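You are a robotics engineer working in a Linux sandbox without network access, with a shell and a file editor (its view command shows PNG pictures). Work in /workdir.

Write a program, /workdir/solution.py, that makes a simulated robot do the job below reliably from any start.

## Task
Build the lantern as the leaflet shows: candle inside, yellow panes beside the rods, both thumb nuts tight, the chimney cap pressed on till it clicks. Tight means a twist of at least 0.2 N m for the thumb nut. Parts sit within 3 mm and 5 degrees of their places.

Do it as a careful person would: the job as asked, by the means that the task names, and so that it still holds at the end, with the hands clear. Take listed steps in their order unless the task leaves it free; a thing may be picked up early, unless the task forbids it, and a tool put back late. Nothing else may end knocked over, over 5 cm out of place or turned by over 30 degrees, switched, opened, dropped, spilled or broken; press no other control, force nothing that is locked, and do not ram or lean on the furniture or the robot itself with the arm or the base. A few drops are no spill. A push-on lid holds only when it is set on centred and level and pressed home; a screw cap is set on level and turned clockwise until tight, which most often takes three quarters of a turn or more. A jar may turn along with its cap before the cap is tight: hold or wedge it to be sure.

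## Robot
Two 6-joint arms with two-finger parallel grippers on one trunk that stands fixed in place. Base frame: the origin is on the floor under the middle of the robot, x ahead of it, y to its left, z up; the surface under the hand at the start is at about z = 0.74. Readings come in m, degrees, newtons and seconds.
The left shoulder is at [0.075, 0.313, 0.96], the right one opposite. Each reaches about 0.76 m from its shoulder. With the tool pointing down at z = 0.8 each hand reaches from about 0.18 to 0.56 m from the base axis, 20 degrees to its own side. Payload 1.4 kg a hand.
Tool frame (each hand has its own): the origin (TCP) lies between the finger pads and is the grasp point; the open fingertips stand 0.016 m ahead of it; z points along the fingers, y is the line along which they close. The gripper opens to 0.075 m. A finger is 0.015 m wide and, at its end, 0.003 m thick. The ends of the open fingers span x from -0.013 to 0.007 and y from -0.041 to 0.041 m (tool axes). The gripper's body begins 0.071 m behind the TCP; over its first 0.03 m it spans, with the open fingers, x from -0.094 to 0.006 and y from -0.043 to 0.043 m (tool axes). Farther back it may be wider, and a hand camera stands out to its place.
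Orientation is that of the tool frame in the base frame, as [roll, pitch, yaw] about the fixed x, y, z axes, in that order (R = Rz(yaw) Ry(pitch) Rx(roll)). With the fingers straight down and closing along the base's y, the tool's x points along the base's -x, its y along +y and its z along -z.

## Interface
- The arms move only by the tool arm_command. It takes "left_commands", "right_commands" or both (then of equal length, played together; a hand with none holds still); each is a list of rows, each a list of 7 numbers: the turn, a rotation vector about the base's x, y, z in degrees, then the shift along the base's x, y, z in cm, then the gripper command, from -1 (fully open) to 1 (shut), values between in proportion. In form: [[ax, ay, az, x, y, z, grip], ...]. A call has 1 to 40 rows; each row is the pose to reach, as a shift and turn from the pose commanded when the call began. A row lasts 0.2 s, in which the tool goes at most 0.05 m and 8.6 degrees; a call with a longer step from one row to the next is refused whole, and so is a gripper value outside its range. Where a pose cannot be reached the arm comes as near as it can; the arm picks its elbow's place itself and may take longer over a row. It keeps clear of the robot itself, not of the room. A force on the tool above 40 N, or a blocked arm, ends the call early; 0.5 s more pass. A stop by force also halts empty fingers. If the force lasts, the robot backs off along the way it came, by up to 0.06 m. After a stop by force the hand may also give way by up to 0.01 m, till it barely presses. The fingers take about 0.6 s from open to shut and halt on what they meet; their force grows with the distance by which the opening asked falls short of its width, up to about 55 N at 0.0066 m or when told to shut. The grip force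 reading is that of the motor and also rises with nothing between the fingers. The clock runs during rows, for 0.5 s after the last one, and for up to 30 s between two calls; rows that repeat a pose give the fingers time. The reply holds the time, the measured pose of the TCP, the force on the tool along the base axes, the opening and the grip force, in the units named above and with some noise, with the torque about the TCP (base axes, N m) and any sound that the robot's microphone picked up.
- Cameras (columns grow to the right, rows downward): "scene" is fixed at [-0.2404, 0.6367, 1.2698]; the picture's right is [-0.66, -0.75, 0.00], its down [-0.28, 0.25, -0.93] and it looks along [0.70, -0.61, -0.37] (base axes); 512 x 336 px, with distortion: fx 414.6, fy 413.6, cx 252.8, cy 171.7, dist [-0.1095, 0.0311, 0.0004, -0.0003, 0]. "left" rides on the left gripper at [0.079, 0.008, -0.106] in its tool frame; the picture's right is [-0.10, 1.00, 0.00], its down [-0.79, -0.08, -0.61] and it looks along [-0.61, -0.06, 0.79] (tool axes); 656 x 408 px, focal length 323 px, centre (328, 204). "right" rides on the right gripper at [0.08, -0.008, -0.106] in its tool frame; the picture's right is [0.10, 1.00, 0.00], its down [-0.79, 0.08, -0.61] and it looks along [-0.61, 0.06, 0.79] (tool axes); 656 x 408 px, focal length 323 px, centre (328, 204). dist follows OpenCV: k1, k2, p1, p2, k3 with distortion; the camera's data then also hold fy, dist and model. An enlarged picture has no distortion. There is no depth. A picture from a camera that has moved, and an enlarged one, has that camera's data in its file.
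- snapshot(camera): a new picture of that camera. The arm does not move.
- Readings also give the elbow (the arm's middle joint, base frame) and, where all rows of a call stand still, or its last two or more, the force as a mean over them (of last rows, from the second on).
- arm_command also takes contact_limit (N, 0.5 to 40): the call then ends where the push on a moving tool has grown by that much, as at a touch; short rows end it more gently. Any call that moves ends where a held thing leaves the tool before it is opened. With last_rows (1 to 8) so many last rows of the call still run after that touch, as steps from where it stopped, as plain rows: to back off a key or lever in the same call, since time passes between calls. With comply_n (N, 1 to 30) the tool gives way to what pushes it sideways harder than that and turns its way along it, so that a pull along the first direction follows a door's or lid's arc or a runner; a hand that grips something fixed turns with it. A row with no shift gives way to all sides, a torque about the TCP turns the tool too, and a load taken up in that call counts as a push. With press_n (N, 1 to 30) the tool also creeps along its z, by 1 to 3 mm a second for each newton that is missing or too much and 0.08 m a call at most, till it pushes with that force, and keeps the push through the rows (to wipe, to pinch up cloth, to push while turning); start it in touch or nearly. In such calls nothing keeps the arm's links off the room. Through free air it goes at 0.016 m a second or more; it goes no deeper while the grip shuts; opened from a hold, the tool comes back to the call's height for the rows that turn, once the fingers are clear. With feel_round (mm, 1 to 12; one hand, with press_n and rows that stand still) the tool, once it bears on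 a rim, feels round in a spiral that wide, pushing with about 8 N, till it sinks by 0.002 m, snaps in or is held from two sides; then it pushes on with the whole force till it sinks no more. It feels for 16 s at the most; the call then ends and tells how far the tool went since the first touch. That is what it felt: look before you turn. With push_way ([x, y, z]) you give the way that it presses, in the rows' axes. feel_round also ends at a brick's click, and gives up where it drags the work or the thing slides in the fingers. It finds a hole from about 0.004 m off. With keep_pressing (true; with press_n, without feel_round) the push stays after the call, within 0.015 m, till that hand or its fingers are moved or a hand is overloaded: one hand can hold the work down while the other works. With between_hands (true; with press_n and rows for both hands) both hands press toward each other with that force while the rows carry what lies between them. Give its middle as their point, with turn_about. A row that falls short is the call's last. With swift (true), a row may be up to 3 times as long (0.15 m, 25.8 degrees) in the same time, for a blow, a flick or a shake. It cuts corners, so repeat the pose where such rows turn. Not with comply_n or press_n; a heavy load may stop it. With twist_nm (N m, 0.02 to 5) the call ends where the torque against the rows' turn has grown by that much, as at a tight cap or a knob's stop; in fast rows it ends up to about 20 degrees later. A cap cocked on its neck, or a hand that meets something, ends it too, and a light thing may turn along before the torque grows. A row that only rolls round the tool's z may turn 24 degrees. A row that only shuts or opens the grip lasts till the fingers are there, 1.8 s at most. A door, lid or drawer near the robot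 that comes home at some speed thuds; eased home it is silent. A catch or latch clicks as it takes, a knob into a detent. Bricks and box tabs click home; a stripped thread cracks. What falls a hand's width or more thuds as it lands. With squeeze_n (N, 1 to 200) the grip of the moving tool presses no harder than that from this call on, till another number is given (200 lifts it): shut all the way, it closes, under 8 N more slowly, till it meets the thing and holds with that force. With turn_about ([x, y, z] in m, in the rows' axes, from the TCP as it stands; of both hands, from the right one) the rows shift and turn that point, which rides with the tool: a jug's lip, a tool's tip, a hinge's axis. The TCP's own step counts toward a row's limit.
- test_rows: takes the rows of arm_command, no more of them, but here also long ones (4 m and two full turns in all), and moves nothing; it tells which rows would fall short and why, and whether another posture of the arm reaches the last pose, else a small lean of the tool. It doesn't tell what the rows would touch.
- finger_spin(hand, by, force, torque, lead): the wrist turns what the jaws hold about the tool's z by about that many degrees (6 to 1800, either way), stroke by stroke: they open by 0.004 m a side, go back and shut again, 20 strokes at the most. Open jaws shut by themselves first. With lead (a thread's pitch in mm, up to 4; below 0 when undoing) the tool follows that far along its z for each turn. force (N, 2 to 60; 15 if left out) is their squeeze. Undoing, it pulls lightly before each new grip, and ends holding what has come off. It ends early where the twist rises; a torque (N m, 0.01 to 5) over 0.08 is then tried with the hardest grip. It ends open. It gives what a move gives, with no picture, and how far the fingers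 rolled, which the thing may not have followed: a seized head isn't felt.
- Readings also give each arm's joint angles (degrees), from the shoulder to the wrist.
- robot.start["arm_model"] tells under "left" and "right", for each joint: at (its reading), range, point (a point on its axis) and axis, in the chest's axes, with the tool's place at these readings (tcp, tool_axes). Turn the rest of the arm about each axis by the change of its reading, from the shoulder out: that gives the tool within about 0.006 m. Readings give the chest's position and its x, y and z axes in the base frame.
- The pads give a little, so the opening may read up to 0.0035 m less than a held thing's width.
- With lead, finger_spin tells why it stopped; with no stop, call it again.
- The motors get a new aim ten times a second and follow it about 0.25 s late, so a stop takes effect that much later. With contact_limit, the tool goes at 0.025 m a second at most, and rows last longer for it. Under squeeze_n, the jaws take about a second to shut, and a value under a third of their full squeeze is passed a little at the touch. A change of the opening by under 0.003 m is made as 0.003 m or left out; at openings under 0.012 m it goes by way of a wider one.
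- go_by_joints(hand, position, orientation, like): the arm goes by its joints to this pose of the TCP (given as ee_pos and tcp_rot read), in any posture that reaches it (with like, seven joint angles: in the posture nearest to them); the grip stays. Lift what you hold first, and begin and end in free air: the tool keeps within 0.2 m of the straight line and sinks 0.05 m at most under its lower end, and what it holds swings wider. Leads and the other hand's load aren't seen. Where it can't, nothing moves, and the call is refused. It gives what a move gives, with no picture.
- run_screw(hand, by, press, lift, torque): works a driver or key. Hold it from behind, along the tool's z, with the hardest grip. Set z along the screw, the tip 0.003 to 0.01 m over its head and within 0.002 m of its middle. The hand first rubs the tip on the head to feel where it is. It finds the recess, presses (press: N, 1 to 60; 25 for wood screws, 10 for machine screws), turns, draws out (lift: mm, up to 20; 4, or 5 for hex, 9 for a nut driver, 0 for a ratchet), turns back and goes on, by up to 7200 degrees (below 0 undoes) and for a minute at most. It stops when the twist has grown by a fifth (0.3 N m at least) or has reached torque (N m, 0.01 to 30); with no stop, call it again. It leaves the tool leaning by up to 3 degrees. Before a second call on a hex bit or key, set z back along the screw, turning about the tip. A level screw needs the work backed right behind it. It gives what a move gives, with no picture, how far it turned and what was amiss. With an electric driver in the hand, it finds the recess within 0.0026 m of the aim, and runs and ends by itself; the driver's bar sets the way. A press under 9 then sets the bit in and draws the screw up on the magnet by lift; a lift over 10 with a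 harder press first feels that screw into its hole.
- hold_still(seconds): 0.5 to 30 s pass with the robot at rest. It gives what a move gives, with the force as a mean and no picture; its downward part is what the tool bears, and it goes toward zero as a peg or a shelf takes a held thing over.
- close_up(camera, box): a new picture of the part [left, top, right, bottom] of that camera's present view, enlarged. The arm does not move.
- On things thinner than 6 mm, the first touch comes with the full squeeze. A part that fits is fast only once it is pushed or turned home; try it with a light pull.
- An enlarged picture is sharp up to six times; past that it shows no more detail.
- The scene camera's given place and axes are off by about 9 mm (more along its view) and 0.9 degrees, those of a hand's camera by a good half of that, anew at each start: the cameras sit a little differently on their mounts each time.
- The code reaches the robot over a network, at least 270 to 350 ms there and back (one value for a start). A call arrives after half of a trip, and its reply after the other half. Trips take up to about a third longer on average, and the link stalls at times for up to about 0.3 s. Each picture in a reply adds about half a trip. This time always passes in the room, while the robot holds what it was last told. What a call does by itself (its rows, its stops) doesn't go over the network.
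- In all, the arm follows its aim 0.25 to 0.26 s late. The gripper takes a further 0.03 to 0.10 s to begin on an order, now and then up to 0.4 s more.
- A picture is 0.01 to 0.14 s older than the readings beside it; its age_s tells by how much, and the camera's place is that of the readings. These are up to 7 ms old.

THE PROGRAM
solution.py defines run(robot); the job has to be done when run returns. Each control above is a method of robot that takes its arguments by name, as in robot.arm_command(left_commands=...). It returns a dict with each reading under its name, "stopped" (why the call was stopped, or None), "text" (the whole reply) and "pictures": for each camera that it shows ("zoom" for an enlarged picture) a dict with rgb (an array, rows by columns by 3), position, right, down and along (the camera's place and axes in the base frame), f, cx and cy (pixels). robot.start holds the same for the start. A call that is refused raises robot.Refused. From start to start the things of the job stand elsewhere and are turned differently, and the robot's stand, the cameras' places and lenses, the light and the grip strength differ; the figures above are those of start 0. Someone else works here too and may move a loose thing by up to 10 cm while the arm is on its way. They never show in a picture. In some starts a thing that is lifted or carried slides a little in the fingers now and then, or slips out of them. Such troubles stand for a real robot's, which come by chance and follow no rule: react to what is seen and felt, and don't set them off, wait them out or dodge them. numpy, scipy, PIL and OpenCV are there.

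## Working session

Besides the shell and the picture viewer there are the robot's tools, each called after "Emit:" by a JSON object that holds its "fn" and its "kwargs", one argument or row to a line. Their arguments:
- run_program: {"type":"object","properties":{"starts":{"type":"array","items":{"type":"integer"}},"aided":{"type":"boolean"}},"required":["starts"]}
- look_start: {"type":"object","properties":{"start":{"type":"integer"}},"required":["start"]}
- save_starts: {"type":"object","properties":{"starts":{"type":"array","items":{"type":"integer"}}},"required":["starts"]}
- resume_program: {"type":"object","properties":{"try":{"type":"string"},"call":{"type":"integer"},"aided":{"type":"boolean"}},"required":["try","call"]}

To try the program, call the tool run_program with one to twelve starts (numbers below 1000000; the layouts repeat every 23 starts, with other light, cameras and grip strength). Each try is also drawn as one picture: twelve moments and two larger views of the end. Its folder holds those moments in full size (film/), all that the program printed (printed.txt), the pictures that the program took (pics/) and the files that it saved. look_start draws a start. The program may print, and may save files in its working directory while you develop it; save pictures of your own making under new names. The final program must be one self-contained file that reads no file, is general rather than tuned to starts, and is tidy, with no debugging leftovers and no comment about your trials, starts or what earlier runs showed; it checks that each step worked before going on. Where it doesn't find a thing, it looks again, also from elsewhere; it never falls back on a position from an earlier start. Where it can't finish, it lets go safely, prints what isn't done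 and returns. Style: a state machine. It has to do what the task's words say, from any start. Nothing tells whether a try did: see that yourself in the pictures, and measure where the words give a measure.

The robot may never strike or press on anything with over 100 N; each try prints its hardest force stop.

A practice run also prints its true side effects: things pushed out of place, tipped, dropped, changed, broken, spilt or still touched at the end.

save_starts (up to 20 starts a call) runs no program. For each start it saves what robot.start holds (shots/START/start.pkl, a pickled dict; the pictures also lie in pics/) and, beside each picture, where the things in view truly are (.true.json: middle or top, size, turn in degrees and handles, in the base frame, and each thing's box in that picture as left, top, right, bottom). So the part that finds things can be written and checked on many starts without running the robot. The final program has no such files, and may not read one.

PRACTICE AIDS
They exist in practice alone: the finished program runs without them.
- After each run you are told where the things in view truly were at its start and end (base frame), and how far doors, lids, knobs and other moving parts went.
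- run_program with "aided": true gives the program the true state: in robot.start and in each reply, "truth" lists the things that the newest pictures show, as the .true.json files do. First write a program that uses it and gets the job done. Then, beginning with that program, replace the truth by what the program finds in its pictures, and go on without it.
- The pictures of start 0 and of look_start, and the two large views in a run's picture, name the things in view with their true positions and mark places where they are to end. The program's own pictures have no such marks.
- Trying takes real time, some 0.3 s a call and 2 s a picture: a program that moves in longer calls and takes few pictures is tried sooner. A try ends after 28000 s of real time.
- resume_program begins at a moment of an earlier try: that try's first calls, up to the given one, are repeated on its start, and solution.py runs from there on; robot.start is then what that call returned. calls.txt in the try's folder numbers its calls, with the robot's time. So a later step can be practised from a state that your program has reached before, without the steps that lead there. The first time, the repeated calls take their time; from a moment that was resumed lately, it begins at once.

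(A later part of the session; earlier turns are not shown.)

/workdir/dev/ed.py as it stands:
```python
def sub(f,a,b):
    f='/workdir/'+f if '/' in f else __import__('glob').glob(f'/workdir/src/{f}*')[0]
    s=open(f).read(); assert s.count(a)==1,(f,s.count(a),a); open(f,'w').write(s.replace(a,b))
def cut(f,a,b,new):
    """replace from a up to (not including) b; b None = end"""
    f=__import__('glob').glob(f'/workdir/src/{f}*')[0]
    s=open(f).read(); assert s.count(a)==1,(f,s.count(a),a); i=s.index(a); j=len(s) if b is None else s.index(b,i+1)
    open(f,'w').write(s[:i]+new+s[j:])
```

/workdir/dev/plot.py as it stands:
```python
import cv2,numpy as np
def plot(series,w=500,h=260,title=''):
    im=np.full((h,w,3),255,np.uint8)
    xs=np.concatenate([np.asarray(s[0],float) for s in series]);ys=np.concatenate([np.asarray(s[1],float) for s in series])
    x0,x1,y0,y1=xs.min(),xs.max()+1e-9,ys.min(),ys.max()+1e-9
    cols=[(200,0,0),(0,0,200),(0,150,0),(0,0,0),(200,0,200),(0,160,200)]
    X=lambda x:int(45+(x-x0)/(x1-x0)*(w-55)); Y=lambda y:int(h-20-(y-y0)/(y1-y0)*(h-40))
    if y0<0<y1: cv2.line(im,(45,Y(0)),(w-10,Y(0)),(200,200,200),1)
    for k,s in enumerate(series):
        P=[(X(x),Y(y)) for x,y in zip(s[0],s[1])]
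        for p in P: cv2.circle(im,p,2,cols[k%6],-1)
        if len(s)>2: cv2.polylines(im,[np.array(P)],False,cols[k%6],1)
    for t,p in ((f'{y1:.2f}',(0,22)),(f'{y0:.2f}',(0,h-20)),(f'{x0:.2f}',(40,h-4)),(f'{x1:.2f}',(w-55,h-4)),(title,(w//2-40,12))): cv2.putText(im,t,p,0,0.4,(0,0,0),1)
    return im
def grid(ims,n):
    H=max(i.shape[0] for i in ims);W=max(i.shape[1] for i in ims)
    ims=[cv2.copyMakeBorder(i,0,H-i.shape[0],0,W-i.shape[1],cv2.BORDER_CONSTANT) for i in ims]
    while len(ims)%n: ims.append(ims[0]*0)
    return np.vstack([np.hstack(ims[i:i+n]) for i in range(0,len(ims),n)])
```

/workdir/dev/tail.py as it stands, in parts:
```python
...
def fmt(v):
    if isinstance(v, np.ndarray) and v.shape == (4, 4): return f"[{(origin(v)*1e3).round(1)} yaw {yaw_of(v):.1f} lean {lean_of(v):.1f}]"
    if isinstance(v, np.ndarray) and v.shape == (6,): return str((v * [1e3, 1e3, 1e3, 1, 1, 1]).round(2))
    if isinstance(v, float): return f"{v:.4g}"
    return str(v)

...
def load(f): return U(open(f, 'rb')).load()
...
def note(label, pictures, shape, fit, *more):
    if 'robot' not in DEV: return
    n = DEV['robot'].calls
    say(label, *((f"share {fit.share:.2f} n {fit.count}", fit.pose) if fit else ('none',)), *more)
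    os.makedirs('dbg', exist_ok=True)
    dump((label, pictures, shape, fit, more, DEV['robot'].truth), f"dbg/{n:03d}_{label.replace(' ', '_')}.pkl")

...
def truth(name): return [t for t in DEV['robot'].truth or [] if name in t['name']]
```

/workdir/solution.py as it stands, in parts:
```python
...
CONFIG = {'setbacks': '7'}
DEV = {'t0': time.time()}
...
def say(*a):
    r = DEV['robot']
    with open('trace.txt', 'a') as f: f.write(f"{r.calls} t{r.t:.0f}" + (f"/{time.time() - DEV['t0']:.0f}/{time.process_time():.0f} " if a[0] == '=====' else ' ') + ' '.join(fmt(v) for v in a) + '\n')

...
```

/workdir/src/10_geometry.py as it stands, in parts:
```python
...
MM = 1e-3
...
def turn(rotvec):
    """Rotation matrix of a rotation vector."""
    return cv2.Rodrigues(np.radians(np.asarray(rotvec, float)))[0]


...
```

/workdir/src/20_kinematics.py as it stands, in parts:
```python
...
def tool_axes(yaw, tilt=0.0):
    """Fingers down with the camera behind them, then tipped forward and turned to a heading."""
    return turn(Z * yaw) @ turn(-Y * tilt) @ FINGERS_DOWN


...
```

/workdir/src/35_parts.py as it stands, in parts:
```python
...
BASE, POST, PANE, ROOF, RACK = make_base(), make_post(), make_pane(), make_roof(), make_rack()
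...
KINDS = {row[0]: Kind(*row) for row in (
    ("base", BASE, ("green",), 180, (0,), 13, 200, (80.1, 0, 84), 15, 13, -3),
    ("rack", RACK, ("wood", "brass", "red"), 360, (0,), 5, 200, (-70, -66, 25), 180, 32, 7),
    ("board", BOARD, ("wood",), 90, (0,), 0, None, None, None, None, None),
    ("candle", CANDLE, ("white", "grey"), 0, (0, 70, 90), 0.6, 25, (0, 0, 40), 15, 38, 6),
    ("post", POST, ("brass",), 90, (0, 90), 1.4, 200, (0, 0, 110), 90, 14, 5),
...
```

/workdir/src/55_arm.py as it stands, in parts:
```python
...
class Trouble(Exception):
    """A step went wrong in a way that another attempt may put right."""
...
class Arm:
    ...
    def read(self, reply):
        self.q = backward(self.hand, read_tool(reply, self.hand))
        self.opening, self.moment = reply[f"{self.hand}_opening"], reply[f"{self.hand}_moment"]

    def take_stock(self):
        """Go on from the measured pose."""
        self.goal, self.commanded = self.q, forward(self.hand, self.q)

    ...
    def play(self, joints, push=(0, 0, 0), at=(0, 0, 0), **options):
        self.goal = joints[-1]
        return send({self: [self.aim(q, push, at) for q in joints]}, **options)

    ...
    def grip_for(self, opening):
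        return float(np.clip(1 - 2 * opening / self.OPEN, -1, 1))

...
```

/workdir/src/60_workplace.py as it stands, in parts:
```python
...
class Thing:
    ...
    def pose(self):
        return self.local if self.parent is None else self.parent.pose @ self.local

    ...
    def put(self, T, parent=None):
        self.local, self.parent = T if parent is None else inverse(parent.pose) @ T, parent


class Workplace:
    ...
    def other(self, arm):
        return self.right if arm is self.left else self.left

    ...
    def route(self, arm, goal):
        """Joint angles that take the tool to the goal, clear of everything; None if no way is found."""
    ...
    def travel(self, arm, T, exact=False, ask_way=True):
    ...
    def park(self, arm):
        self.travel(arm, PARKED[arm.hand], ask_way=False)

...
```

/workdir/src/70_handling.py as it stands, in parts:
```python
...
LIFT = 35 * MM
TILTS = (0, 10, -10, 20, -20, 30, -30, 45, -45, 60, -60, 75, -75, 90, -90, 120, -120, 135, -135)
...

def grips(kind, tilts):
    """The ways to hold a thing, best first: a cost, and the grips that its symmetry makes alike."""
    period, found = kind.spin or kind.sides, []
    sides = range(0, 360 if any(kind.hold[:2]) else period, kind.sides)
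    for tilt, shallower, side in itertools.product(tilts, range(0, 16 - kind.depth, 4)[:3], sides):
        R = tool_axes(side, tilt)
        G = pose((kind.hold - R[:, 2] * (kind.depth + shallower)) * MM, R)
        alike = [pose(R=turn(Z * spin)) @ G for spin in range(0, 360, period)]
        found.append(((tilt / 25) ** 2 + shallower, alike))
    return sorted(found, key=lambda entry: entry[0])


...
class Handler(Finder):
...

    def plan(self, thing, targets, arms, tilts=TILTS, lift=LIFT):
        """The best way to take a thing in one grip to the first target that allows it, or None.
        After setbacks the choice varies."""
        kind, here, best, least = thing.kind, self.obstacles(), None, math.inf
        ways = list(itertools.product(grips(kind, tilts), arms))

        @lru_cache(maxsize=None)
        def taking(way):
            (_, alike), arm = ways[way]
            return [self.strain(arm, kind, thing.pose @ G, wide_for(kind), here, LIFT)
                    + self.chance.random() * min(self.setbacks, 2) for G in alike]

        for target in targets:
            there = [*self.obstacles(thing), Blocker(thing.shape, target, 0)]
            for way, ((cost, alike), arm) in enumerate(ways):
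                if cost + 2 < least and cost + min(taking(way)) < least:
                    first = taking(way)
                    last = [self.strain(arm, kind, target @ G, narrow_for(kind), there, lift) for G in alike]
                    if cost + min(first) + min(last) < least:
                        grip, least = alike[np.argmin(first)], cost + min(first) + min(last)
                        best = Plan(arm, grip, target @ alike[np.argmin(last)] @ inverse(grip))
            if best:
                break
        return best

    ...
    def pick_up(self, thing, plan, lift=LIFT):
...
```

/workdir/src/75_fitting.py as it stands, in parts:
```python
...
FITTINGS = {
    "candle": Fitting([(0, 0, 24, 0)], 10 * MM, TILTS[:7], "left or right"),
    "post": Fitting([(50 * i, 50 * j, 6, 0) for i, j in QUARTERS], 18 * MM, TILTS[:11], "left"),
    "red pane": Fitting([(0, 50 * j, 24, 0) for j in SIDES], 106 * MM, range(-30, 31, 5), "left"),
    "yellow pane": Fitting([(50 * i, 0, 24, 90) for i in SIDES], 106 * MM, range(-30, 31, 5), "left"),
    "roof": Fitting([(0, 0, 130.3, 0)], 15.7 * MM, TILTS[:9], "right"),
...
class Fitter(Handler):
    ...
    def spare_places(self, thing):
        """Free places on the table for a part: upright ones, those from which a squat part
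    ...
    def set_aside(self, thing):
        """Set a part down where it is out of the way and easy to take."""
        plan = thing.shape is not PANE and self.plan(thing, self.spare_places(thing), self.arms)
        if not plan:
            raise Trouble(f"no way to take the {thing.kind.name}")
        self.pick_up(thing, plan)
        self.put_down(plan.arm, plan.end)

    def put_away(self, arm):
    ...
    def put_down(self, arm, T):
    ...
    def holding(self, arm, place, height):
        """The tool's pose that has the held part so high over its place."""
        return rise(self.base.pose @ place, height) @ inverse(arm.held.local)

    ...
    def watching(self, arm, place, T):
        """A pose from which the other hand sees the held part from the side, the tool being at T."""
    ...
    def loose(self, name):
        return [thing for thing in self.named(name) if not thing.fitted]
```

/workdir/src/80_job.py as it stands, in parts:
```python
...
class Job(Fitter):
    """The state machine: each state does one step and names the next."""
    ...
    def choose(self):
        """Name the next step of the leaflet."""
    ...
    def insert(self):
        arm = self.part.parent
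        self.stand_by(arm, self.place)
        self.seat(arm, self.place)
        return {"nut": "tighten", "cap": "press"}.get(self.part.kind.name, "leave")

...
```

```bash
cd /workdir; cat src/40_vision.py; cat src/30_shapes.py | sed -n 1,150p
```

```text
# ---------------------------------------------------------------- pictures

LINEAR = ((np.arange(256) / 255) ** 2.2).astype(np.float32)
EDGE_FLOOR = 0.025
DIRECTIONS = 8
PAD = 64

Blocker = namedtuple("Blocker", "shape pose margin")
Fit = namedtuple("Fit", "pose info share count")


class Picture:
    """A picture of a hand camera; place is the camera's pose and slack how far that may be off."""

    def __init__(self, data, place, slack=1.5 * MM):
        self.rgb = np.ascontiguousarray(np.asarray(data["rgb"])[:, :, :3])
        self.f = float(data["f"])
        self.centre = vec(data["cx"] - 0.5, data["cy"] - 0.5)
        self.size = vec(*self.rgb.shape[1::-1])
        self.place, self.slack, self.blockers = place, slack, []
        self.clear = np.ones(self.rgb.shape[:2], np.uint8)
        self.fields = {}
        r, g, b = cv2.split(cv2.GaussianBlur(cv2.LUT(self.rgb, LINEAR), (0, 0), 0.8))
        self.tones = cv2.merge([(r + g + b) / 3, 1.2 * (r - g), 0.7 * ((r + g) / 2 - b)])
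        self.brightness = cv2.GaussianBlur(self.tones[:, :, 0], (0, 0), 1.0) + 0.02

    @property
    def eye(self):
        return self.place[:3, 3]

    def local(self, points):
        return (np.asarray(points, float) - self.eye) @ self.place[:3, :3]

    def pixels(self, points):
        seen = self.local(points)
        return seen[..., :2] / np.maximum(seen[..., 2:], 1e-3) * self.f + self.centre

    def rays(self, pixels):
        flat = (np.asarray(pixels, float) - self.centre) / self.f
        return np.concatenate([flat, np.ones_like(flat[..., :1])], axis=-1) @ self.place[:3, :3].T

    def at_height(self, pixels, z):
        rays = self.rays(pixels)
        return self.eye + rays * (z - self.eye[2]) / np.minimum(rays[..., 2:], -1e-3)

    def outline(self, shape, T):
        """The pixels that a shape covers."""
        mask = np.zeros_like(self.clear)
        for corners, _ in shape.solids:
            pixels = self.pixels(apply(T, corners)).clip(-2e4, 2e4)
            cv2.fillConvexPoly(mask, cv2.convexHull(pixels.round().astype(np.int32)), 1)
        return mask

    def mask_out(self, shape, T, margin):
        gap = cv2.distanceTransform(1 - self.outline(shape, T), cv2.DIST_L2, 3)
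        self.clear[gap < margin] = 0

    def shows(self, pixels):
        inside = ((pixels > 3) & (pixels < self.size - 4)).all(-1)
        u, v = np.where(inside[:, None], pixels, 0).round().astype(int).T
        return inside & (self.clear[v, u] > 0)

    def edges_near(self, pixels, normals, reach, keep=3):
        """Offsets and strengths of the strongest edges along each normal."""
        pitch = max(0.5, reach / 24)
        offsets = np.arange(-reach - pitch, reach + 1.5 * pitch, pitch)
        along = normals[:, None, ::-1] * (1, -1)
        line = pixels[:, None] + normals[:, None] * offsets[:, None]
        profile = sum(sample(self.tones, line + k * along) for k in (-1.5, 0, 1.5)) / 3
        change = np.linalg.norm(np.gradient(profile, pitch, axis=1), axis=2)
        before, here, after = change[:, :-2], change[:, 1:-1], change[:, 2:]
        strength = here / sample(self.brightness, line[:, 1:-1])
        peak = (here > before) & (here >= after) & (strength > EDGE_FLOOR)
        peak &= strength > 0.2 * strength.max(1, keepdims=True)
        bend = np.minimum(before - 2 * here + after, -1e-9)
        place = offsets[1:-1] + 0.5 * pitch * (before - after) / bend
        best = np.argsort(-strength * peak, axis=1)[:, :keep]
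        return (np.take_along_axis(np.where(peak, place, 1e6), best, 1),
                np.take_along_axis(strength, best, 1))

    @cached_property
    def colours(self):
        """A mask for each material's colour."""
        r, g, b = cv2.split(np.log(cv2.GaussianBlur(self.rgb, (0, 0), 0.8).astype(np.float32) + 6))
        red, yellow = r - g + 0.03, g - b - 0.02
        brass = (yellow - np.maximum(red, 0) > 0.25) & (red > -0.2)
        grey = (np.abs(red - 0.02) < 0.17) & (np.abs(yellow - 0.05) < 0.17)
        weight = (grey & (self.clear > 0)).astype(np.float32)
        window = (int(self.f / 4),) * 2
        table = cv2.blur(g * weight, window) / (cv2.blur(weight, window) + 1e-6)
        return {"green": (red < -0.17) & (yellow > 0.03),
                "brass": brass,
                "wood": (red > 0.14) & (yellow > 0.12) & ~brass & (red - yellow < 0.2),
                "red": (red > 0.4) & (red - yellow > 0.3),
                "grey": grey,
                "white": grey & (g > table + 0.14)}

    def redness(self, points):
        colours = sample(self.rgb, self.pixels(points)[None])[0] + 6.0
        return float(np.median(np.log(colours[:, 0] / colours[:, 1])))

    def unclaimed(self):
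        """The pixels that neither the fingers nor any known thing may cover."""
        claimed = sum((self.outline(other.shape, other.pose) for other in self.blockers), 1 - self.clear)
        return cv2.dilate(claimed, np.ones((9, 9), np.uint8)) == 0

    def coloured(self, shape, T, colours, within):
        """The share of a shape's pixels within a mask that have one of the colours."""
        inside = (self.outline(shape, T) > 0) & within
        fitting = np.any([self.colours[colour][inside] for colour in colours], axis=0)
        return fitting.sum() / (inside.sum() + 10)

    @cached_property
    def edges(self):
        """Strength (0 to 1) and direction of the edge at each pixel."""
        gx = cv2.Sobel(self.tones, cv2.CV_32F, 1, 0, scale=1 / 8)
        gy = cv2.Sobel(self.tones, cv2.CV_32F, 0, 1, scale=1 / 8)
        xx, yy, xy = (np.einsum("ijk,ijk->ij", a, b) for a, b in ((gx, gx), (gy, gy), (gx, gy)))
        strength = np.sqrt(xx + yy) / self.brightness
        strength = np.clip((strength - EDGE_FLOOR) / (3 * EDGE_FLOOR), 0, 1) * self.clear
        return strength, np.arctan2(2 * xy, xx - yy)

    def field(self, scale):
        """For each direction a shrunken map that is high on its edges and zero on average."""
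        if scale not in self.fields:
            strength, doubled = self.edges
            maps = []
            for k in range(DIRECTIONS):
                m = strength * np.clip(3 * np.cos(doubled - 2 * np.pi * k / DIRECTIONS) - 1.6, 0, 1)
                if scale > 1:
                    m = cv2.dilate(m, np.ones((scale, scale), np.uint8))
                    m = cv2.resize(m, None, fx=1 / scale, fy=1 / scale, interpolation=cv2.INTER_AREA)
                m = cv2.GaussianBlur(m, (0, 0), 0.7) - 0.7 * cv2.blur(m, (11, 11))
                maps.append(np.pad(m, 2 * PAD))
            self.fields[scale] = np.array(maps, np.float32)
        return self.fields[scale]


def sample(image, pixels):
    return cv2.remap(image, pixels.astype(np.float32), None, cv2.INTER_LINEAR,
                     borderMode=cv2.BORDER_REPLICATE)


def hidden(eye, points, blockers):
    """Which of the points something hides."""
    covered = np.zeros(len(points), bool)
    for other in blockers:
        back = inverse(other.pose)
        covered |= other.shape.hides(apply(back, eye), apply(back, points), other.margin)
    return covered


def facing_edges(picture, shape, T, spacing=6.0):
    """Points and directions (in the shape's frame) of the edges that nothing hides."""
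    eye = apply(inverse(T), picture.eye)
    points, ways = shape.samples(eye, spacing * length(shape.middle - eye) / picture.f)
    beyond = 2 * points - eye if shape.smooth else points
    keep = ~shape.hides(eye, beyond, -0.12 * MM) & (picture.local(apply(T, points))[:, 2] > 0.02)
    keep &= np.abs((ways * unit(points - eye)).sum(1)) < 0.985
    points, ways = points[keep], ways[keep]
    keep = ~hidden(picture.eye, apply(T, points), picture.blockers)
    return points[keep], ways[keep]


def edge_pixels(picture, T, points, ways):
    pixels = picture.pixels(apply(T, points))
    along = unit(picture.pixels(apply(T, points + 1e-4 * ways)) - pixels + 1e-12)
    return pixels, along[:, ::-1] * (1, -1)


def search(picture, shape, guesses, reach, scale=2, keep_height=True):
    """Slide each guessed pose over the picture by up to reach pixels; gives (score, pose) each."""
    span = int(np.clip(reach / scale, 1, PAD))
    windows = sliding_window_view(picture.field(scale), (2 * span + 1,) * 2, axis=(1, 2))
    found = []
    for T in guesses:
        points, ways = facing_edges(picture, shape, T, spacing=3.0 * scale)
        pixels, normals = edge_pixels(picture, T, points, ways)
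        near = ((pixels > -span * scale) & (pixels < picture.size + (span - 2) * scale)).all(1)
        if near.sum() < 8:
            found.append((0.0, T))
            continue
        u, v = ((pixels[near] + 0.5) / scale + 2 * PAD - span).astype(int).T
        k = np.round(np.arctan2(*normals[near].T[::-1]) / np.pi * DIRECTIONS).astype(int)
        scores = windows[k % DIRECTIONS, v, u].sum(0) / len(points)
        row, column = np.unravel_index(scores.argmax(), scores.shape)
        middle = apply(T, shape.middle)
        pixel = picture.pixels(middle) + (vec(column, row) - span) * scale
        if keep_height:
            moved = shifted(T, picture.at_height(pixel, middle[2]) - middle)
        else:
            moved = turned(T, swing(middle - picture.eye, picture.rays(pixel)), picture.eye)
        found.append((float(scores.max()), moved))
    return found


def best_first(found):
    return sorted(found, key=lambda entry: -entry[0])


class EdgeMatch:
    """A shape's edge points paired with the edges that one picture shows near them."""

    def __init__(self, picture, shape, T, reach):
        points, ways = facing_edges(picture, shape, T)
        pixels, normals = edge_pixels(picture, T, points, ways)
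        shown = picture.shows(pixels)
        self.picture, self.points, self.normals = picture, points[shown], normals[shown]
        self.targets = self.strengths = np.zeros((0, 1))
        if shown.any():
            offsets, self.strengths = picture.edges_near(pixels[shown], self.normals, reach)
            self.targets = (pixels * normals).sum(1)[shown, None] + offsets

    def misses(self, T):
        """For each point the distance to the nearest edge, and how clear that edge is."""
        here = (self.picture.pixels(apply(T, self.points)) * self.normals).sum(1)
        gaps = self.targets - here[:, None]
        nearest = np.arange(len(gaps)), np.abs(gaps).argmin(1)
        return gaps[nearest], np.minimum(self.strengths[nearest] / (3 * EDGE_FLOOR), 1)

    def hits(self, T):
        misses, clarity = self.misses(T)
        return clarity * np.clip(2 - np.abs(misses), 0, 1)

    def rates(self, T):
        """Pixels that each point moves along its normal for a unit step of the pose."""
        seen = self.picture.local(apply(T, self.points))
        inward = -(self.normals * seen[:, :2]).sum(1) / seen[:, 2]
        push = np.column_stack([self.normals, inward]) * self.picture.f / seen[:, 2:]
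        push = push @ self.picture.place[:3, :3].T @ T[:3, :3]
        return np.hstack([push, np.radians(np.cross(self.points, push))])

    def equations(self, T, width):
        rates, (misses, clarity) = self.rates(T), self.misses(T)
        weights = clarity / (1 + (misses / width) ** 2) ** 2 / max(width, 1.5) ** 2
        return rates.T @ (rates * weights[:, None]), rates.T @ (weights * misses)


def firmness(picture, shape, T):
    """How firmly a picture binds a pose, given its camera's slack and the doubt in its depth."""
    sight = apply(inverse(T), picture.eye) - shape.middle
    doubt = spread(picture.slack, 0.1 + 100 * picture.slack)
    doubt[:3, :3] += np.outer(sight, sight) * (0.12 * MM / shape.radius) ** 2
    return np.linalg.inv(doubt)


def fit_edges(pictures, shape, T, doubt, starts=None, reaches=(10, 5, 3)):
    """Refine the pose T, whose covariance is doubt, so that the shape's edges meet those in the
    pictures; starts may tell for each picture about where it shows the shape."""
    prior, stiffness = T, np.linalg.inv(doubt)
    firm = [firmness(picture, shape, T) for picture in pictures]
    slips = [step_between(T, start) for start in starts or [T] * len(pictures)]
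    for reach in reaches:
        matches = [EdgeMatch(picture, shape, nudged(T, slip), reach)
                   for picture, slip in zip(pictures, slips)]
        for width in np.geomspace(reach * 0.7, max(0.7, reach * 0.2), 5):
            info, pull, parts = np.zeros((6, 6)), stiffness @ step_between(T, prior), []
            for match, slip, C in zip(matches, slips, firm):
                H, b = match.equations(nudged(T, slip), width)
                give, b = np.linalg.inv(H + C), b + H @ slip
                info, pull = info + C @ give @ H, pull + C @ give @ b
                parts.append((give @ b, give @ H))
            step = np.linalg.solve(info + stiffness, pull)
            T, slips = nudged(T, step), [a - B @ step for a, B in parts]
    hits = np.concatenate([m.hits(nudged(T, slip)) for m, slip in zip(matches, slips)])
    return Fit(T, info, float(hits.sum() / max(len(hits), 1)), len(hits))


def locate(picture, shape, T, doubt, enough=0.88, rounds=3):
    """The best fit of a shape near the pose T, starting from many poses within the doubt."""
    best = fit_edges([picture], shape, T, doubt, reaches=(10, 6, 4, 3))
    steps = np.random.default_rng(0).standard_normal((rounds, 24, 6)) @ np.linalg.cholesky(doubt).T
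    middle = apply(T, shape.middle)
    scatter = picture.pixels([apply(nudged(T, step), shape.middle) for step in steps[0]])
    reach = np.clip(3.2 * (scatter - picture.pixels(middle)).std(0).max(), 8, 150)
    scale = int(np.clip(shape.radius * picture.f / length(middle - picture.eye) / 40, 1, 4))
    for number, batch in enumerate(steps):
        if best.share > enough:
            break
        centre = best.pose if number % 2 else T
        guesses = [nudged(centre, step * (0.5 if number % 2 else 1.3)) for step in batch]
        aim = apply(centre, shape.middle) - picture.eye
        guesses = [turned(G, swing(apply(G, shape.middle) - picture.eye, aim), picture.eye)
                   for G in [centre, *guesses]]
        for _, start in best_first(search(picture, shape, guesses, reach, scale, False))[:3]:
            fit = fit_edges([picture], shape, T, doubt, [start], (3 * scale + 2, 2 * scale + 2, 4, 3))
            best = max(best, fit, key=lambda f: merit(f, T, doubt))
    return best


def lengthwise(pictures, shape, T):
    """The pose T of a long shape, slid along its z axis to where its ends fit best too."""
    def share(P):
        hits = np.concatenate([EdgeMatch(picture, shape, P, 3).hits(P) for picture in pictures])
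        return hits.sum() / (len(hits) + 1)
    return max((T @ pose(Z * z * MM) for z in np.arange(-24, 25, 1.5)), key=share)


def merit(fit, T, doubt):
    """A fit's share, less a little if it is far from what was expected or rests on few edges."""
    step = step_between(T, fit.pose)
    return fit.share - 0.002 * step @ np.linalg.solve(doubt, step) - 3 / (fit.count + 3)
# ---------------------------------------------------------------- edge models


class Shape:
    """A rigid part as a set of edges, and of convex solids that hide edges and can be hit.
    Of a smooth one only the outline shows reliably."""

    def __init__(self, smooth=False):
        self.lines, self.circles, self.cones, self.solids = [], [], [], []
        self.smooth = smooth

    def path(self, corners):
        self.lines += list(zip(corners, corners[1:]))
        return self

    def loop(self, corners):
        return self.path([*corners, corners[0]])

    def circle(self, radius, z, centre=(0, 0)):
        self.circles.append((vec(*centre, z), radius))
        return self

    def solid(self, corners):
        planes = np.unique(ConvexHull(corners).equations.round(6), axis=0)
        self.solids.append((np.asarray(corners, float), planes))
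        return self

    def stack(self, levels, centre=(0, 0)):
        """A square-cut solid through levels of (half x, half y, z)."""
        rings = np.array([rectangle(a, b, z, centre) for a, b, z in levels])
        self.loop(rings[0]).loop(rings[-1])
        for k in range(4):
            self.path(rings[:, k])
        return self.solid(np.vstack(rings))

    def lathe(self, levels, centre=(0, 0), rims=(0, -1)):
        """A round solid through levels of (radius, z)."""
        for k in rims:
            self.circle(*levels[k], centre)
        for (r0, z0), (r1, z1) in zip(levels, levels[1:]):
            self.cones.append((vec(*centre, z0), r0, vec(*centre, z1), r1))
        spokes = np.array([toward(a) for a in range(0, 360, 10 if self.smooth else 20)])
        return self.solid(np.vstack([vec(*centre, z) + r * spokes for r, z in levels]))

    def scaled(self, factor):
        other = Shape(self.smooth)
        other.lines = [(np.multiply(a, factor), np.multiply(b, factor)) for a, b in self.lines]
        other.circles = [(c * factor, r * factor) for c, r in self.circles]
        other.cones = [tuple(v * factor for v in cone) for cone in self.cones]
        other.solids = [(c * factor, p * (1, 1, 1, factor)) for c, p in self.solids]
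        return other

    def add(self, other, T):
        """Take in another shape, which stands upright at the pose T."""
        self.lines += list(apply(T, np.reshape(other.lines, (-1, 2, 3))))
        self.circles += [(apply(T, c), r) for c, r in other.circles]
        self.cones += [(apply(T, a), r0, apply(T, b), r1) for a, r0, b, r1 in other.cones]
        self.solids += [(apply(T, c), p @ inverse(T)) for c, p in other.solids]
        return self

    @cached_property
    def corners(self):
        return np.vstack([corners for corners, _ in self.solids])

    @cached_property
    def middle(self):
        return (self.corners.min(0) + self.corners.max(0)) / 2

    @cached_property
    def extent(self):
        return self.corners.max(0) - self.middle

    @cached_property
    def radius(self):
        return np.linalg.norm(self.corners - self.middle, axis=1).max()

    @cached_property
    def skin(self):
        """Points spread over the solids' surfaces."""
        lines = [corners[[face[k - 1], face[k]]] for corners, _ in self.solids
                 for face in ConvexHull(corners).simplices for k in range(3)]
        points = np.vstack([self.corners, spread_along(lines, 8 * MM)[0]])
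        return points[np.unique((points / (3 * MM)).round(), axis=0, return_index=True)[1]]

    def samples(self, eye, spacing):
        """Points on the edges as seen from the eye, and the edges' directions there."""
        points, ways = ([part] for part in spread_along(self.lines + self._outlines(eye), spacing))
        for centre, radius in self.circles:
            a = np.linspace(0, 2 * np.pi, max(10, int(2 * np.pi * radius / spacing)), False)
            points.append(centre + radius * np.column_stack([np.cos(a), np.sin(a), 0 * a]))
            ways.append(np.column_stack([-np.sin(a), np.cos(a), 0 * a]))
        return np.vstack(points), np.vstack(ways)

    def _outlines(self, eye):
        lines = []
        for a, r0, b, r1 in self.cones:
            v = eye - a
            grazing = (r0 + (r1 - r0) * v[2] / (b[2] - a[2])) / max(math.hypot(*v[:2]), 1e-9)
            if abs(grazing) < 1:
                for side in (-1, 1):
                    spoke = toward(heading(v) + side * math.degrees(math.acos(grazing)))
                    lines.append((a + r0 * spoke, b + r1 * spoke))
        return lines

    def hides(self, eye, points, margin):
        """Which points lie behind the solids, these being grown by the margin."""
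        hidden = np.zeros(len(points), bool)
        rays = points - eye
        miss = np.linalg.norm(np.cross(unit(rays), self.middle - eye), axis=1)
        near = miss < self.radius + 2 * abs(margin)
        if near.any():
            for _, planes in self.solids:
                start = planes[:, :3] @ eye + planes[:, 3] - margin
                rate = planes[:, :3] @ rays[near].T
                at = -start[:, None] / np.where(np.abs(rate) < 1e-12, 1e-12, rate)
                enter = np.where(rate < 0, at, 0).max(0)
                leave = np.where(rate >= 0, at, 1).min(0)
                hidden[near] |= enter < np.minimum(leave, 1)
        return hidden

    def distance(self, points):
        """About how far each point lies outside the solids."""
        return np.min([(planes[:, :3] @ points.T + planes[:, 3:]).max(0)
                       for _, planes in self.solids], axis=0)


def spread_along(lines, spacing):
    """Evenly spaced points on straight lines, and the lines' directions there."""
    lines = np.array(lines, float).reshape(-1, 2, 3)
    spans = lines[:, 1] - lines[:, 0]
    counts = (np.linalg.norm(spans, axis=1) / spacing).astype(int) + 1
    line = np.repeat(np.arange(len(lines)), counts)
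    share = (np.arange(len(line)) - (np.cumsum(counts) - counts)[line] + 0.5) / counts[line]
    return lines[line, 0] + share[:, None] * spans[line], unit(spans)[line]


def gap_between(a, A, b, B, limit):
    """The gap between shape a at pose A and shape b at pose B, as far as it is under the limit."""
    gap = limit
    if length(apply(A, a.middle) - apply(B, b.middle)) < a.radius + b.radius + limit:
        for one, other, T in ((a, b, inverse(B) @ A), (b, a, inverse(A) @ B)):
            points = apply(T, one.skin)
            points = points[(np.abs(points - other.middle) < other.extent + limit).all(1)]
            if len(points):
                gap = min(gap, other.distance(points).min())
    return gap


def rectangle(a, b, z, centre=(0, 0)):
    return vec(*centre, z) + np.array([(a, b, 0), (-a, b, 0), (-a, -b, 0), (a, -b, 0)])
```

```bash
cd /workdir; p(){ grep "^#\($3\) " runs/$1/replies.txt | sed -E "s/^(#[0-9]+) [a-z_]+ (\{[^}]*\}) t: ([0-9.]+).*$2_ee_pos: (\[[^]]*\]).*$2_opening: ([0-9.]+).*/\1 \2 t \3 \4 \5/" | cut -c1-130; echo; }; p 039_start198 left '191\|192\|193\|194'; p 039_start195 left '126\|127\|128'; p 037_start182 right '308\|309\|310\|311'; p 034_start159 right '363\|364\|365'; p 029_start7 right '79\|80\|81'; p 027_start0 right '75\|76\|77\|78';  p 036_start138 right '184\|185\|186'; grep -a -A16 "left the tool" runs/039_start195/trace.txt | cut -c1-180; grep "^#194 " runs/039_start198/replies.txt | grep -o "heard.*" | cut -c1-100; cat dev/build.py
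```

```text
#191 {'left_commands': 2} t 469.1 [0.5127, 0.1592, 0.8601] 0.0133
#192 {'left_commands': 6} t 471.2 [0.5122, 0.1592, 0.8971] 0.0133
#193 {'right_commands': 6} t 474.1 [0.5124, 0.1592, 0.8977] 0.0133
#194 {'left_commands': 23} t 481.9 [0.4866, 0.0854, 1.0] 0.0

#126 {'left_commands': 1, 'squeeze_n': 200} t 309.3 [0.5036, 0.1396, 0.8633] 0.0132
#127 {'left_commands': 2} t 310.5 [0.5037, 0.1396, 0.8633] 0.0132
#128 {'left_commands': 6} t 312.7 [0.5064, 0.1383, 0.903] 0.0

#308 {'right_commands': 2} t 753.8 [0.6403, -0.2982, 0.7881] 0.0294
#309 {'right_commands': 6} t 755.9 [0.6351, -0.2988, 0.8204] 0.0294
#310 {'left_commands': 21} t 766.4 [0.635, -0.2987, 0.8205] 0.0294
#311 {'right_commands': 23} t 769.4 [0.6066, -0.2044, 0.8897] 0.0

#363 {'right_commands': 1, 'squeeze_n': 30} t 879.2 [0.486, -0.3333, 0.7705] 0.0239
#364 {'right_commands': 2} t 880.5 [0.4859, -0.3332, 0.7703] 0.0239
#365 {'right_commands': 5} t 883.1 [0.4874, -0.3325, 0.8034] 0.0

#79 {'right_commands': 1, 'squeeze_n': 25} t 243.6 [0.2885, -0.2257, 0.7641] 0.0371
#80 {'right_commands': 2} t 244.8 [0.2886, -0.2259, 0.7641] 0.0371
#81 {'right_commands': 5} t 247.7 [0.2905, -0.2262, 0.8013] 0.0

#75 {'right_commands': 2} t 174.9 [0.6013, -0.2397, 0.8039] 0.0292
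#76 {'right_commands': 6} t 176.9 [0.597, -0.2406, 0.8334] 0.0292
#77 {'left_commands': 7} t 179.5 [0.5978, -0.2406, 0.8344] 0.0292
#78 {'right_commands': 19} t 183.5 [0.5378, -0.1273, 0.8948] 0.0

#184 close_up {'camera': 'left', 'box': [197.6023467713807, 0.0, 460.00234677138076, 163.20000000000002]} 2.50 times; it has an f,
#185 close_up {'camera': 'right', 'box': [4.338856100385499, 0.0, 379.2952254949501, 233.20457120881457]} 1.75 times; it has an f,
#186 {'right_commands': 5} t 461.7 [0.2959, 0.0832, 0.9562] 0.0

128 t313 TROUBLE fetch stopped in row 6 (left hand): the held thing left the tool; the commanded pose is now the measured one
128 t313/377/61 ===== recover 
131 t318/382/61 ===== find 
135 t323 seen_at post share 0.95 n 776 [[497.7 149.3 751. ] yaw -9.4 lean 0.2] [-0.66  0.42  0.58 -0.04 -0.25  0.64] 0.8069
135 t323/388/62 ===== choose 
135 t323/389/62 ===== fetch post
137 t331 refresh rack share 0.95 n 766 [[532.1 211.1 740.7] yaw -10.0 lean 0.2] [-0.53  1.28  0.3  -0.06  0.1   0.04]
138 t336 at grasp [ 1.47 -1.77  0.9  -0.09 -0.   -0.16]
140 t338 shut 0.0134 [ 2.    0.07  1.29 -0.05  0.12  0.03]
141 t340/405/63 ===== insert 
144 t361 anchor share 0.96 n 699 [[287.  -15.2 740.7] yaw -88.7 lean 0.0] [ 0.07  1.26  0.71  0.04 -0.01 -0.16] 
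145 t361 anchor share 0.97 n 701 [[285.3 -15.5 739.2] yaw -88.8 lean 0.2] [ 0.34 -0.55 -0.75 -0.17  0.05 -0.28] 
145 t361 observe post share 0.91 n 600 [[237.9 -70.9 785.7] yaw -87.5 lean 1.5] [ 1.16  1.07  1.9   0.48 -0.72  0.76] vs truth [ 0.7 -0.1 -0.3] tilt 1 
146 t367 poised [-0.3009 -0.1592  1.2912]
147 t369 lowered [ 0.2532 -2.01   17.4793] [-0.03, -0.82, -0.92, 1.25, -0.08, -0.17]
148 t369 anchor share 0.96 n 670 [[286.2 -15.5 740.1] yaw -88.6 lean 0.1] [ 0.36  0.34  0.08 -0.02 -0.06 -0.08] 
149 t369 anchor share 0.98 n 755 [[285.7 -14.8 739.5] yaw -88.6 lean 0.1] [-0.39 -0.16 -0.54 -0.12  0.03 -0.08] 
heard: thud | stopped in row 5 (left hand): the held thing left the tool; the commanded pose is now 
"""build.py [final] [key=value ...]: writes /workdir/solution.py"""
import glob,sys,json,re
src=''
for f in sorted(glob.glob('/workdir/src/*.py')): src+=('\n\n' if src else '')+open(f).read().rstrip('\n')+'\n'
args=dict(a.split('=',1) if '=' in a else (a,1) for a in sys.argv[1:])
if 'final' in args:
    src=''.join(l for l in src.splitlines(True) if '#DBG' not in l)
else:
    src+=open('/workdir/dev/tail.py').read().replace("json.load(open('/workdir/dev/config.json'))",repr(args))
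    src+='\n'+open('/workdir/dev/'+args.get('main','main')+'.py').read()
compile(src,'solution.py','exec'); open('/workdir/solution.py','w').write(src); print(len(src.splitlines()),'lines')
```

```bash
cd /workdir; cat dev/tail.py | cut -c1-220; grep -a -A14 "cap is not where" runs/039_start200/trace.txt | cut -c1-200;  grep -a -B4 -A14 "cap is not seen" runs/039_start200/trace.txt | cut -c1-200
```

```text
# ---------------------------------------------------------------- development only
import pickle, os, json, time, sys, io
np.set_printoptions(precision=4, suppress=True, linewidth=200)
CONFIG = json.load(open('/workdir/dev/config.json'))
DEV = {'t0': time.time()}

class Wrap:
    def __init__(s, r):
        s.r, s.start, s.calls, s.Refused, s.truth, s.last = r, r.start, 0, r.Refused, r.start.get('truth'), r.start
        s.t = r.start.get('t', 0)
    def __getattr__(s, name):
        if name.startswith('__'): raise AttributeError(name)
        def call(**kw):
            s.calls += 1
            rep = getattr(s.r, name)(**kw)
            if 't' in rep: s.t = rep['t']; s.last = rep
            if rep.get('truth'): s.truth = rep['truth']
            with open('replies.txt', 'a') as f:
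                f.write(f"#{s.calls} {name} " + str({k: (len(v) if k.endswith('commands') else v) for k, v in kw.items()}) + ' ' + ' | '.join(
                    l for l in rep['text'].split('\n') if not any(w in l for w in ('elbow', 'chest', 'allow a turn'))) [:900] + '\n')
            return rep
        return call

class Quiet(tuple):
    def __str__(s): return ""

def fmt(v):
    if isinstance(v, np.ndarray) and v.shape == (4, 4): return f"[{(origin(v)*1e3).round(1)} yaw {yaw_of(v):.1f} lean {lean_of(v):.1f}]"
    if isinstance(v, np.ndarray) and v.shape == (6,): return str((v * [1e3, 1e3, 1e3, 1, 1, 1]).round(2))
    if isinstance(v, float): return f"{v:.4g}"
    return str(v)

def say(*a):
    r = DEV['robot']
    with open('trace.txt', 'a') as f: f.write(f"{r.calls} t{r.t:.0f}" + (f"/{time.time() - DEV['t0']:.0f}/{time.process_time():.0f} " if a[0] == '=====' else ' ') + ' '.join(fmt(v) for v in a) + '\n')

class P(pickle.Pickler):
    def persistent_id(s, o):
        if isinstance(o, Wrap): return 'robot'
        if isinstance(o, Kind): return 'kind:' + o.name
        if isinstance(o, (Shape, type)) or (callable(o) and getattr(o, '__module__', None) == __name__ and not hasattr(o, '__self__')):
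            for k, v in globals().items():
                if v is o: return 'g:' + k
        return None
class U(pickle.Unpickler):
    def persistent_load(s, k):
        return DEV.get('robot') if k == 'robot' else KINDS[k[5:]] if k.startswith('kind:') else globals()[k[2:]]
def dump(o, f):
    with open(f, 'wb') as h: P(h).dump(o)
def load(f): return U(open(f, 'rb')).load()
Picture.__getstate__ = lambda s: dict(data=dict(rgb=cv2.imencode('.png', s.rgb)[1], f=s.f, cx=s.centre[0] + .5, cy=s.centre[1] + .5), place=s.place, slack=s.slack,
                                      blockers=s.blockers, clear=cv2.imencode('.png', s.clear)[1], tag=getattr(s, 'tag', None))
def _set(s, d):
    d['data']['rgb'] = cv2.imdecode(d['data']['rgb'], 1); s.__init__(d['data'], d['place'], d['slack'])
    s.blockers, s.clear, s.tag = d['blockers'], cv2.imdecode(d['clear'], 0), d['tag']
Picture.__setstate__ = _set
Shape.__getstate__ = lambda s: {k: getattr(s, k) for k in ('lines', 'circles', 'cones', 'solids', 'smooth')}
Shape.smooth = False

def note(label, pictures, shape, fit, *more):
    if 'robot' not in DEV: return
    n = DEV['robot'].calls
    say(label, *((f"share {fit.share:.2f} n {fit.count}", fit.pose) if fit else ('none',)), *more)
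    os.makedirs('dbg', exist_ok=True)
    dump((label, pictures, shape, fit, more, DEV['robot'].truth), f"dbg/{n:03d}_{label.replace(' ', '_')}.pkl")

def checkpoint(job, name):
    os.makedirs('ck', exist_ok=True)
    dump(job, f"ck/{DEV['robot'].calls}.pkl"); say('=====', name)

def truth(name): return [t for t in DEV['robot'].truth or [] if name in t['name']]
570 t1484 TROUBLE fetch the cap is not where it was
570 t1484/2077/259 ===== recover 
570 t1484/2077/259 ===== find 
572 t1490 candidates ['cap'] [(0.19, [421.0, -383.0, 759.0])]
576 t1498 identify cap share 1.00 n 246 [[ 422.6 -384.5  739.8] yaw 0.0 lean 0.2]  [(1.03, 'cap', 0), (0.98, 'cap', 1), (0.81, 'cap', 180), (0.68, 'cap', 16), (0.58, 'cap', 77)]
576 t1498 found cap [[ 422.6 -384.5  739.8] yaw 0.0 lean 0.2]
576 t1498/2090/261 ===== choose 
576 t1498/2092/262 ===== fetch cap
578 t1506 refresh cap share 0.96 n 138 [[ 422.4 -383.3  740.1] yaw 0.0 lean 0.1] [-0.2   1.16  0.32  0.1  -0.01  0.01]
579 t1511 at grasp [ 2.02 -0.63  0.7   0.32  0.14 -0.03]
581 t1513 shut 0.0328 [-0.44  0.77 -0.65  0.02 -0.16 -0.02]
582 t1515/2116/263 ===== insert 
586 t1545 anchor share 0.95 n 546 [[285.8 -19.1 740.1] yaw -82.0 lean 0.2] [-1.17 -1.32  0.11 -0.01  0.18 -0.14] 
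587 t1545 anchor share 0.98 n 373 [[289.  -19.5 740.2] yaw -81.8 lean 0.2] [-0.1   1.9   0.19  0.19 -0.02  0.12] 
587 t1545 observe cap share 0.86 n 50 [[288.7 -20.  951.2] yaw -157.2 lean 0.4] [ 0.79 -0.53  0.22  0.16  0.1  -0.  ] vs truth [0.3 0.8 0.2] tilt 1 
591 t1559 lowered [0.7963 0.3427 2.4476] [-0.02, 0.0, -0.64, 0.57, -0.15, -0.05]
592 t1559 anchor share 0.95 n 422 [[287.1 -19.6 740.1] yaw -82.0 lean 0.1] [-0.24 -0.24  0.11  0.05  0.11 -0.13] 
593 t1559 anchor share 0.99 n 359 [[288.8 -20.8 740. ] yaw -82.0 lean 0.0] [ 1.19  1.35 -0.01  0.04 -0.02 -0.15] 
593 t1559 observe cap share 0.60 n 57 [[289.4 -19.9 929.9] yaw -156.8 lean 0.3] [-0.41 -0.2   3.24 -0.22 -0.24  0.  ] vs truth [ 1.9 -0.   3.9] tilt 9 
593 t1559 TROUBLE insert the cap is not seen in the fingers
593 t1559/2192/281 ===== recover 
596 t1570/2211/281 ===== find 
600 t1579 seen_at cap share 0.94 n 230 [[287.4 -19.5 925.8] yaw -81.9 lean 0.3] [-0.41  0.02  1.76  0.21  0.27  0.  ] 0.9381
600 t1579/2220/282 ===== choose 
600 t1579/2222/283 ===== fetch cap
602 t1587 refresh cap share 0.92 n 156 [[286.3 -18.7 925.9] yaw -81.8 lean 0.4] [-0.97 -0.97  0.17  0.06  0.03  0.02]
603 t1591 at grasp [-0.06 -0.52 -0.84  0.1   0.01  0.01]
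605 t1595 shut 0.0328 [ 0.02 -0.46 -0.85  0.1   0.01  0.01]
606 t1596/2238/284 ===== insert 
608 t1607 anchor share 0.96 n 363 [[287.7 -19.7 739.7] yaw -81.7 lean 0.1] [-0.22  0.22 -0.26 -0.12  0.01  0.15] 
609 t1607 anchor share 0.97 n 429 [[287.5 -19.3 740.1] yaw -81.9 lean 0.1] [-0.54  0.12  0.11  0.07  0.12 -0.1 ] 
609 t1607 observe cap share 0.98 n 77 [[287.1 -19.  925.8] yaw -81.8 lean 0.1] [-0.29  0.48  0.23 -0.3  -0.35 -0.  ] vs truth [ 0.6 -0.   0.8] tilt 0 
609 t1607/2278/291 ===== press 
616 t1632 press 3 [-0.0777 -0.3112 -2.1423]  [-1.1, -0.9, 1.6] 25.9
```

```bash
cd /workdir; cat >> dev/main.py <<'E'

if 'drop' in CONFIG:
    DROPS = [int(v) for v in CONFIG['drop'].split(',')]
    _stand_by = Job.stand_by
    def stand_by(self, arm, place):
        n = sum(t.fitted for t in self.things)
        if n not in DROPS: return _stand_by(self, arm, place)
        DROPS.remove(n); r = DEV['robot']; thing = arm.held
        rng = np.random.default_rng(int(abs(r.start['left_ee_pos'][0]) * 1e4) + n + int(CONFIG.get('seed', 0)))
        T = self.holding(arm, place, FITTINGS[thing.kind.name].entry + 14 * MM)
        self.travel(self.other(arm), self.watching(arm, place, T))
        path = self.route(arm, T)
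        if path is None: self.park(self.other(arm)); path = self.route(arm, T)
        k = int(rng.integers(0, 7)); real = r.r
        class Opener:
            def arm_command(s, **kw):
                rows = kw[arm.hand + '_commands'][:k + 2]
                for row in rows[k:]: row[6] = arm.grip_for((thing.kind.width + 16) * MM)
                return real.arm_command(**{arm.hand + '_commands': rows})
        r.r = Opener()
        with suppress(Trouble): arm.play(path)
        r.r = real; arm.take_stock(); arm.grip = arm.grip_for((thing.kind.width + 16) * MM)
        r.hold_still(seconds=1)
        for cam in ('scene', 'right', 'left'):
            r.snapshot(camera=cam)
            say('dropped', k, cam, arm.pose, [(t['centre'], t.get('yaw'), t.get('tilt')) for t in truth(thing.kind.name.split()[-1]) if t.get('tilt', 0) > 2 or t['centre'][2] > 0.817 and 'stand' not in t['name']])
        raise Trouble('dropped on purpose')
    Job.stand_by = stand_by
E
cat > /tmp/e.py <<'E'
import sys; sys.path.insert(0,'/workdir/dev')
from ed import *
sub('75','''        plan = thing.shape is not PANE and self.plan(thing, self.spare_places(thing), self.arms)
        if not plan:
            raise Trouble(f"no way to take the {thing.kind.name}")
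        self.pick_up(thing, plan)
        self.put_down(plan.arm, plan.end)
''','''        for thing.kind in other_holds(KINDS[thing.kind.name]):
            plan = thing.shape is not PANE and self.plan(thing, self.spare_places(thing), self.arms)
            if plan:
                self.pick_up(thing, plan)
                return self.put_down(plan.arm, plan.end)
        raise Trouble(f"no way to take the {thing.kind.name}")
''')
E
grep -n "\.kind\b" src/*.py | wc -l; python3 - <<'E'
import json,glob
f=sorted(glob.glob('/workdir/shots/0/pics/*left*.true.json'))[0]
d=json.load(open(f)); print([t for t in (d if isinstance(d,list) else d['things']) if 'pane' in t['name']][:2])
E
```

```text
48
[{'name': 'red glass pane', 'centre': [0.589, 0.364, 0.802], 'size': [0.093, 0.003, 0.105], 'yaw': -90.0, 'tilt': 2, 'foot_top_z': [0.75, 0.855], 'box': [248, 296, 310, 365]}, {'name': 'red glass pane', 'centre': [0.543, 0.364, 0.802], 'size': [0.093, 0.003, 0.105], 'yaw': -90.0, 'tilt': 2, 'foot_top_z': [0.75, 0.855], 'box': [248, 277, 305, 347]}]
```

```bash
cd /workdir; cat > /tmp/e.py <<'E'
import sys; sys.path.insert(0,'/workdir/dev')
from ed import *
sub('70','''    sides = range(0, 360 if any(kind.hold[:2]) else period, kind.sides)
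    for tilt, shallower, side in itertools.product(tilts, range(0, 16 - kind.depth, 4)[:3], sides):
        R = tool_axes(side, tilt)
        G = pose((kind.hold - R[:, 2] * (kind.depth + shallower)) * MM, R)
        alike = [pose(R=turn(Z * spin)) @ G for spin in range(0, 360, period)]
        found.append(((tilt / 25) ** 2 + shallower, alike))
''','''    sides = range(0, 360 if any(kind.hold[:2]) else period, kind.sides)
    for tilt, shallower, side, lower in itertools.product(tilts, range(0, 16 - kind.depth, 4)[:3], sides, lowers):
        R = tool_axes(side, tilt)
        G = pose((kind.hold - R[:, 2] * (kind.depth + shallower) - Z * lower) * MM, R)
        alike = [pose(R=turn(Z * spin)) @ G for spin in range(0, 360, period)]
        found.append(((tilt / 25) ** 2 + shallower, alike))
''')
sub('70','''def grips(kind, tilts):
    """The ways to hold a thing, best first: a cost, and the grips that its symmetry makes alike."""
''','''def grips(kind, tilts, lowers=(0,)):
    """The ways to hold a thing, at its usual point or so much lower, best first: a cost, and the
    grips that its symmetry makes alike."""
''')
sub('70','''tilts=TILTS, lift=LIFT):''','''tilts=TILTS, lift=LIFT, lowers=(0,)):''')
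sub('70','''itertools.product(grips(kind, tilts), arms))''','''itertools.product(grips(kind, tilts, lowers), arms))''')
sub('75','''        plan = thing.shape is not PANE and self.plan(thing, self.spare_places(thing), self.arms)
''','''        lowers = range(0, 97, 24) if thing.shape is POST else (0,)
        plan = thing.shape is not PANE and self.plan(thing, self.spare_places(thing), self.arms, lowers=lowers)
''')
E
python3 /tmp/e.py; cd dev; cat > x_.py <<'E'
from base import *
exec(open('/workdir/dev/tail.py').read().split("def note(")[0].replace("CONFIG = json.load(open('/workdir/dev/config.json'))","")) if 0 else 0
job=load('/workdir/runs/039_start198/ck/207.pkl'); job.setbacks=0
post=job.loose('post')[0]
for step in range(3):
    t=time.time(); st=job.choose(); print(st, job.way and (job.way.arm.hand, fmt(post.pose@job.way.grip), fmt(job.way.grip)), round(time.time()-t,1))
    if st!='regrip': break
    t=time.time(); plan=job.plan(post, job.spare_places(post), job.arms, lowers=range(0,97,24))
    print(' ->', plan and (plan.arm.hand, fmt(post.pose@plan.grip), fmt(plan.grip), fmt(plan.end), plan.end[:3,2]), round(time.time()-t,1))
    if not plan: break
    post.put(plan.end)
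E
python3 x_.py
```

```text
regrip None 0.2
 -> ('left', '[[454.   65.9 761.2] yaw -166.1 lean 179.6]', '[[-13.   0.  38.] yaw -0.0 lean 90.0]', '[[300. 340. 747.] yaw 90.0 lean 90.0]', array([0., 1., 0.])) 3.4
fetch ('left', '[[300.  456.5 758.3] yaw -90.0 lean 150.0]', '[[-11.3   0.  116.5] yaw 180.0 lean 120.0]') 0.2
```

```bash
cd /workdir; python3 dev/build.py setbacks=3 drop=1,2,3,4,5
```

```text
2507 lines
```

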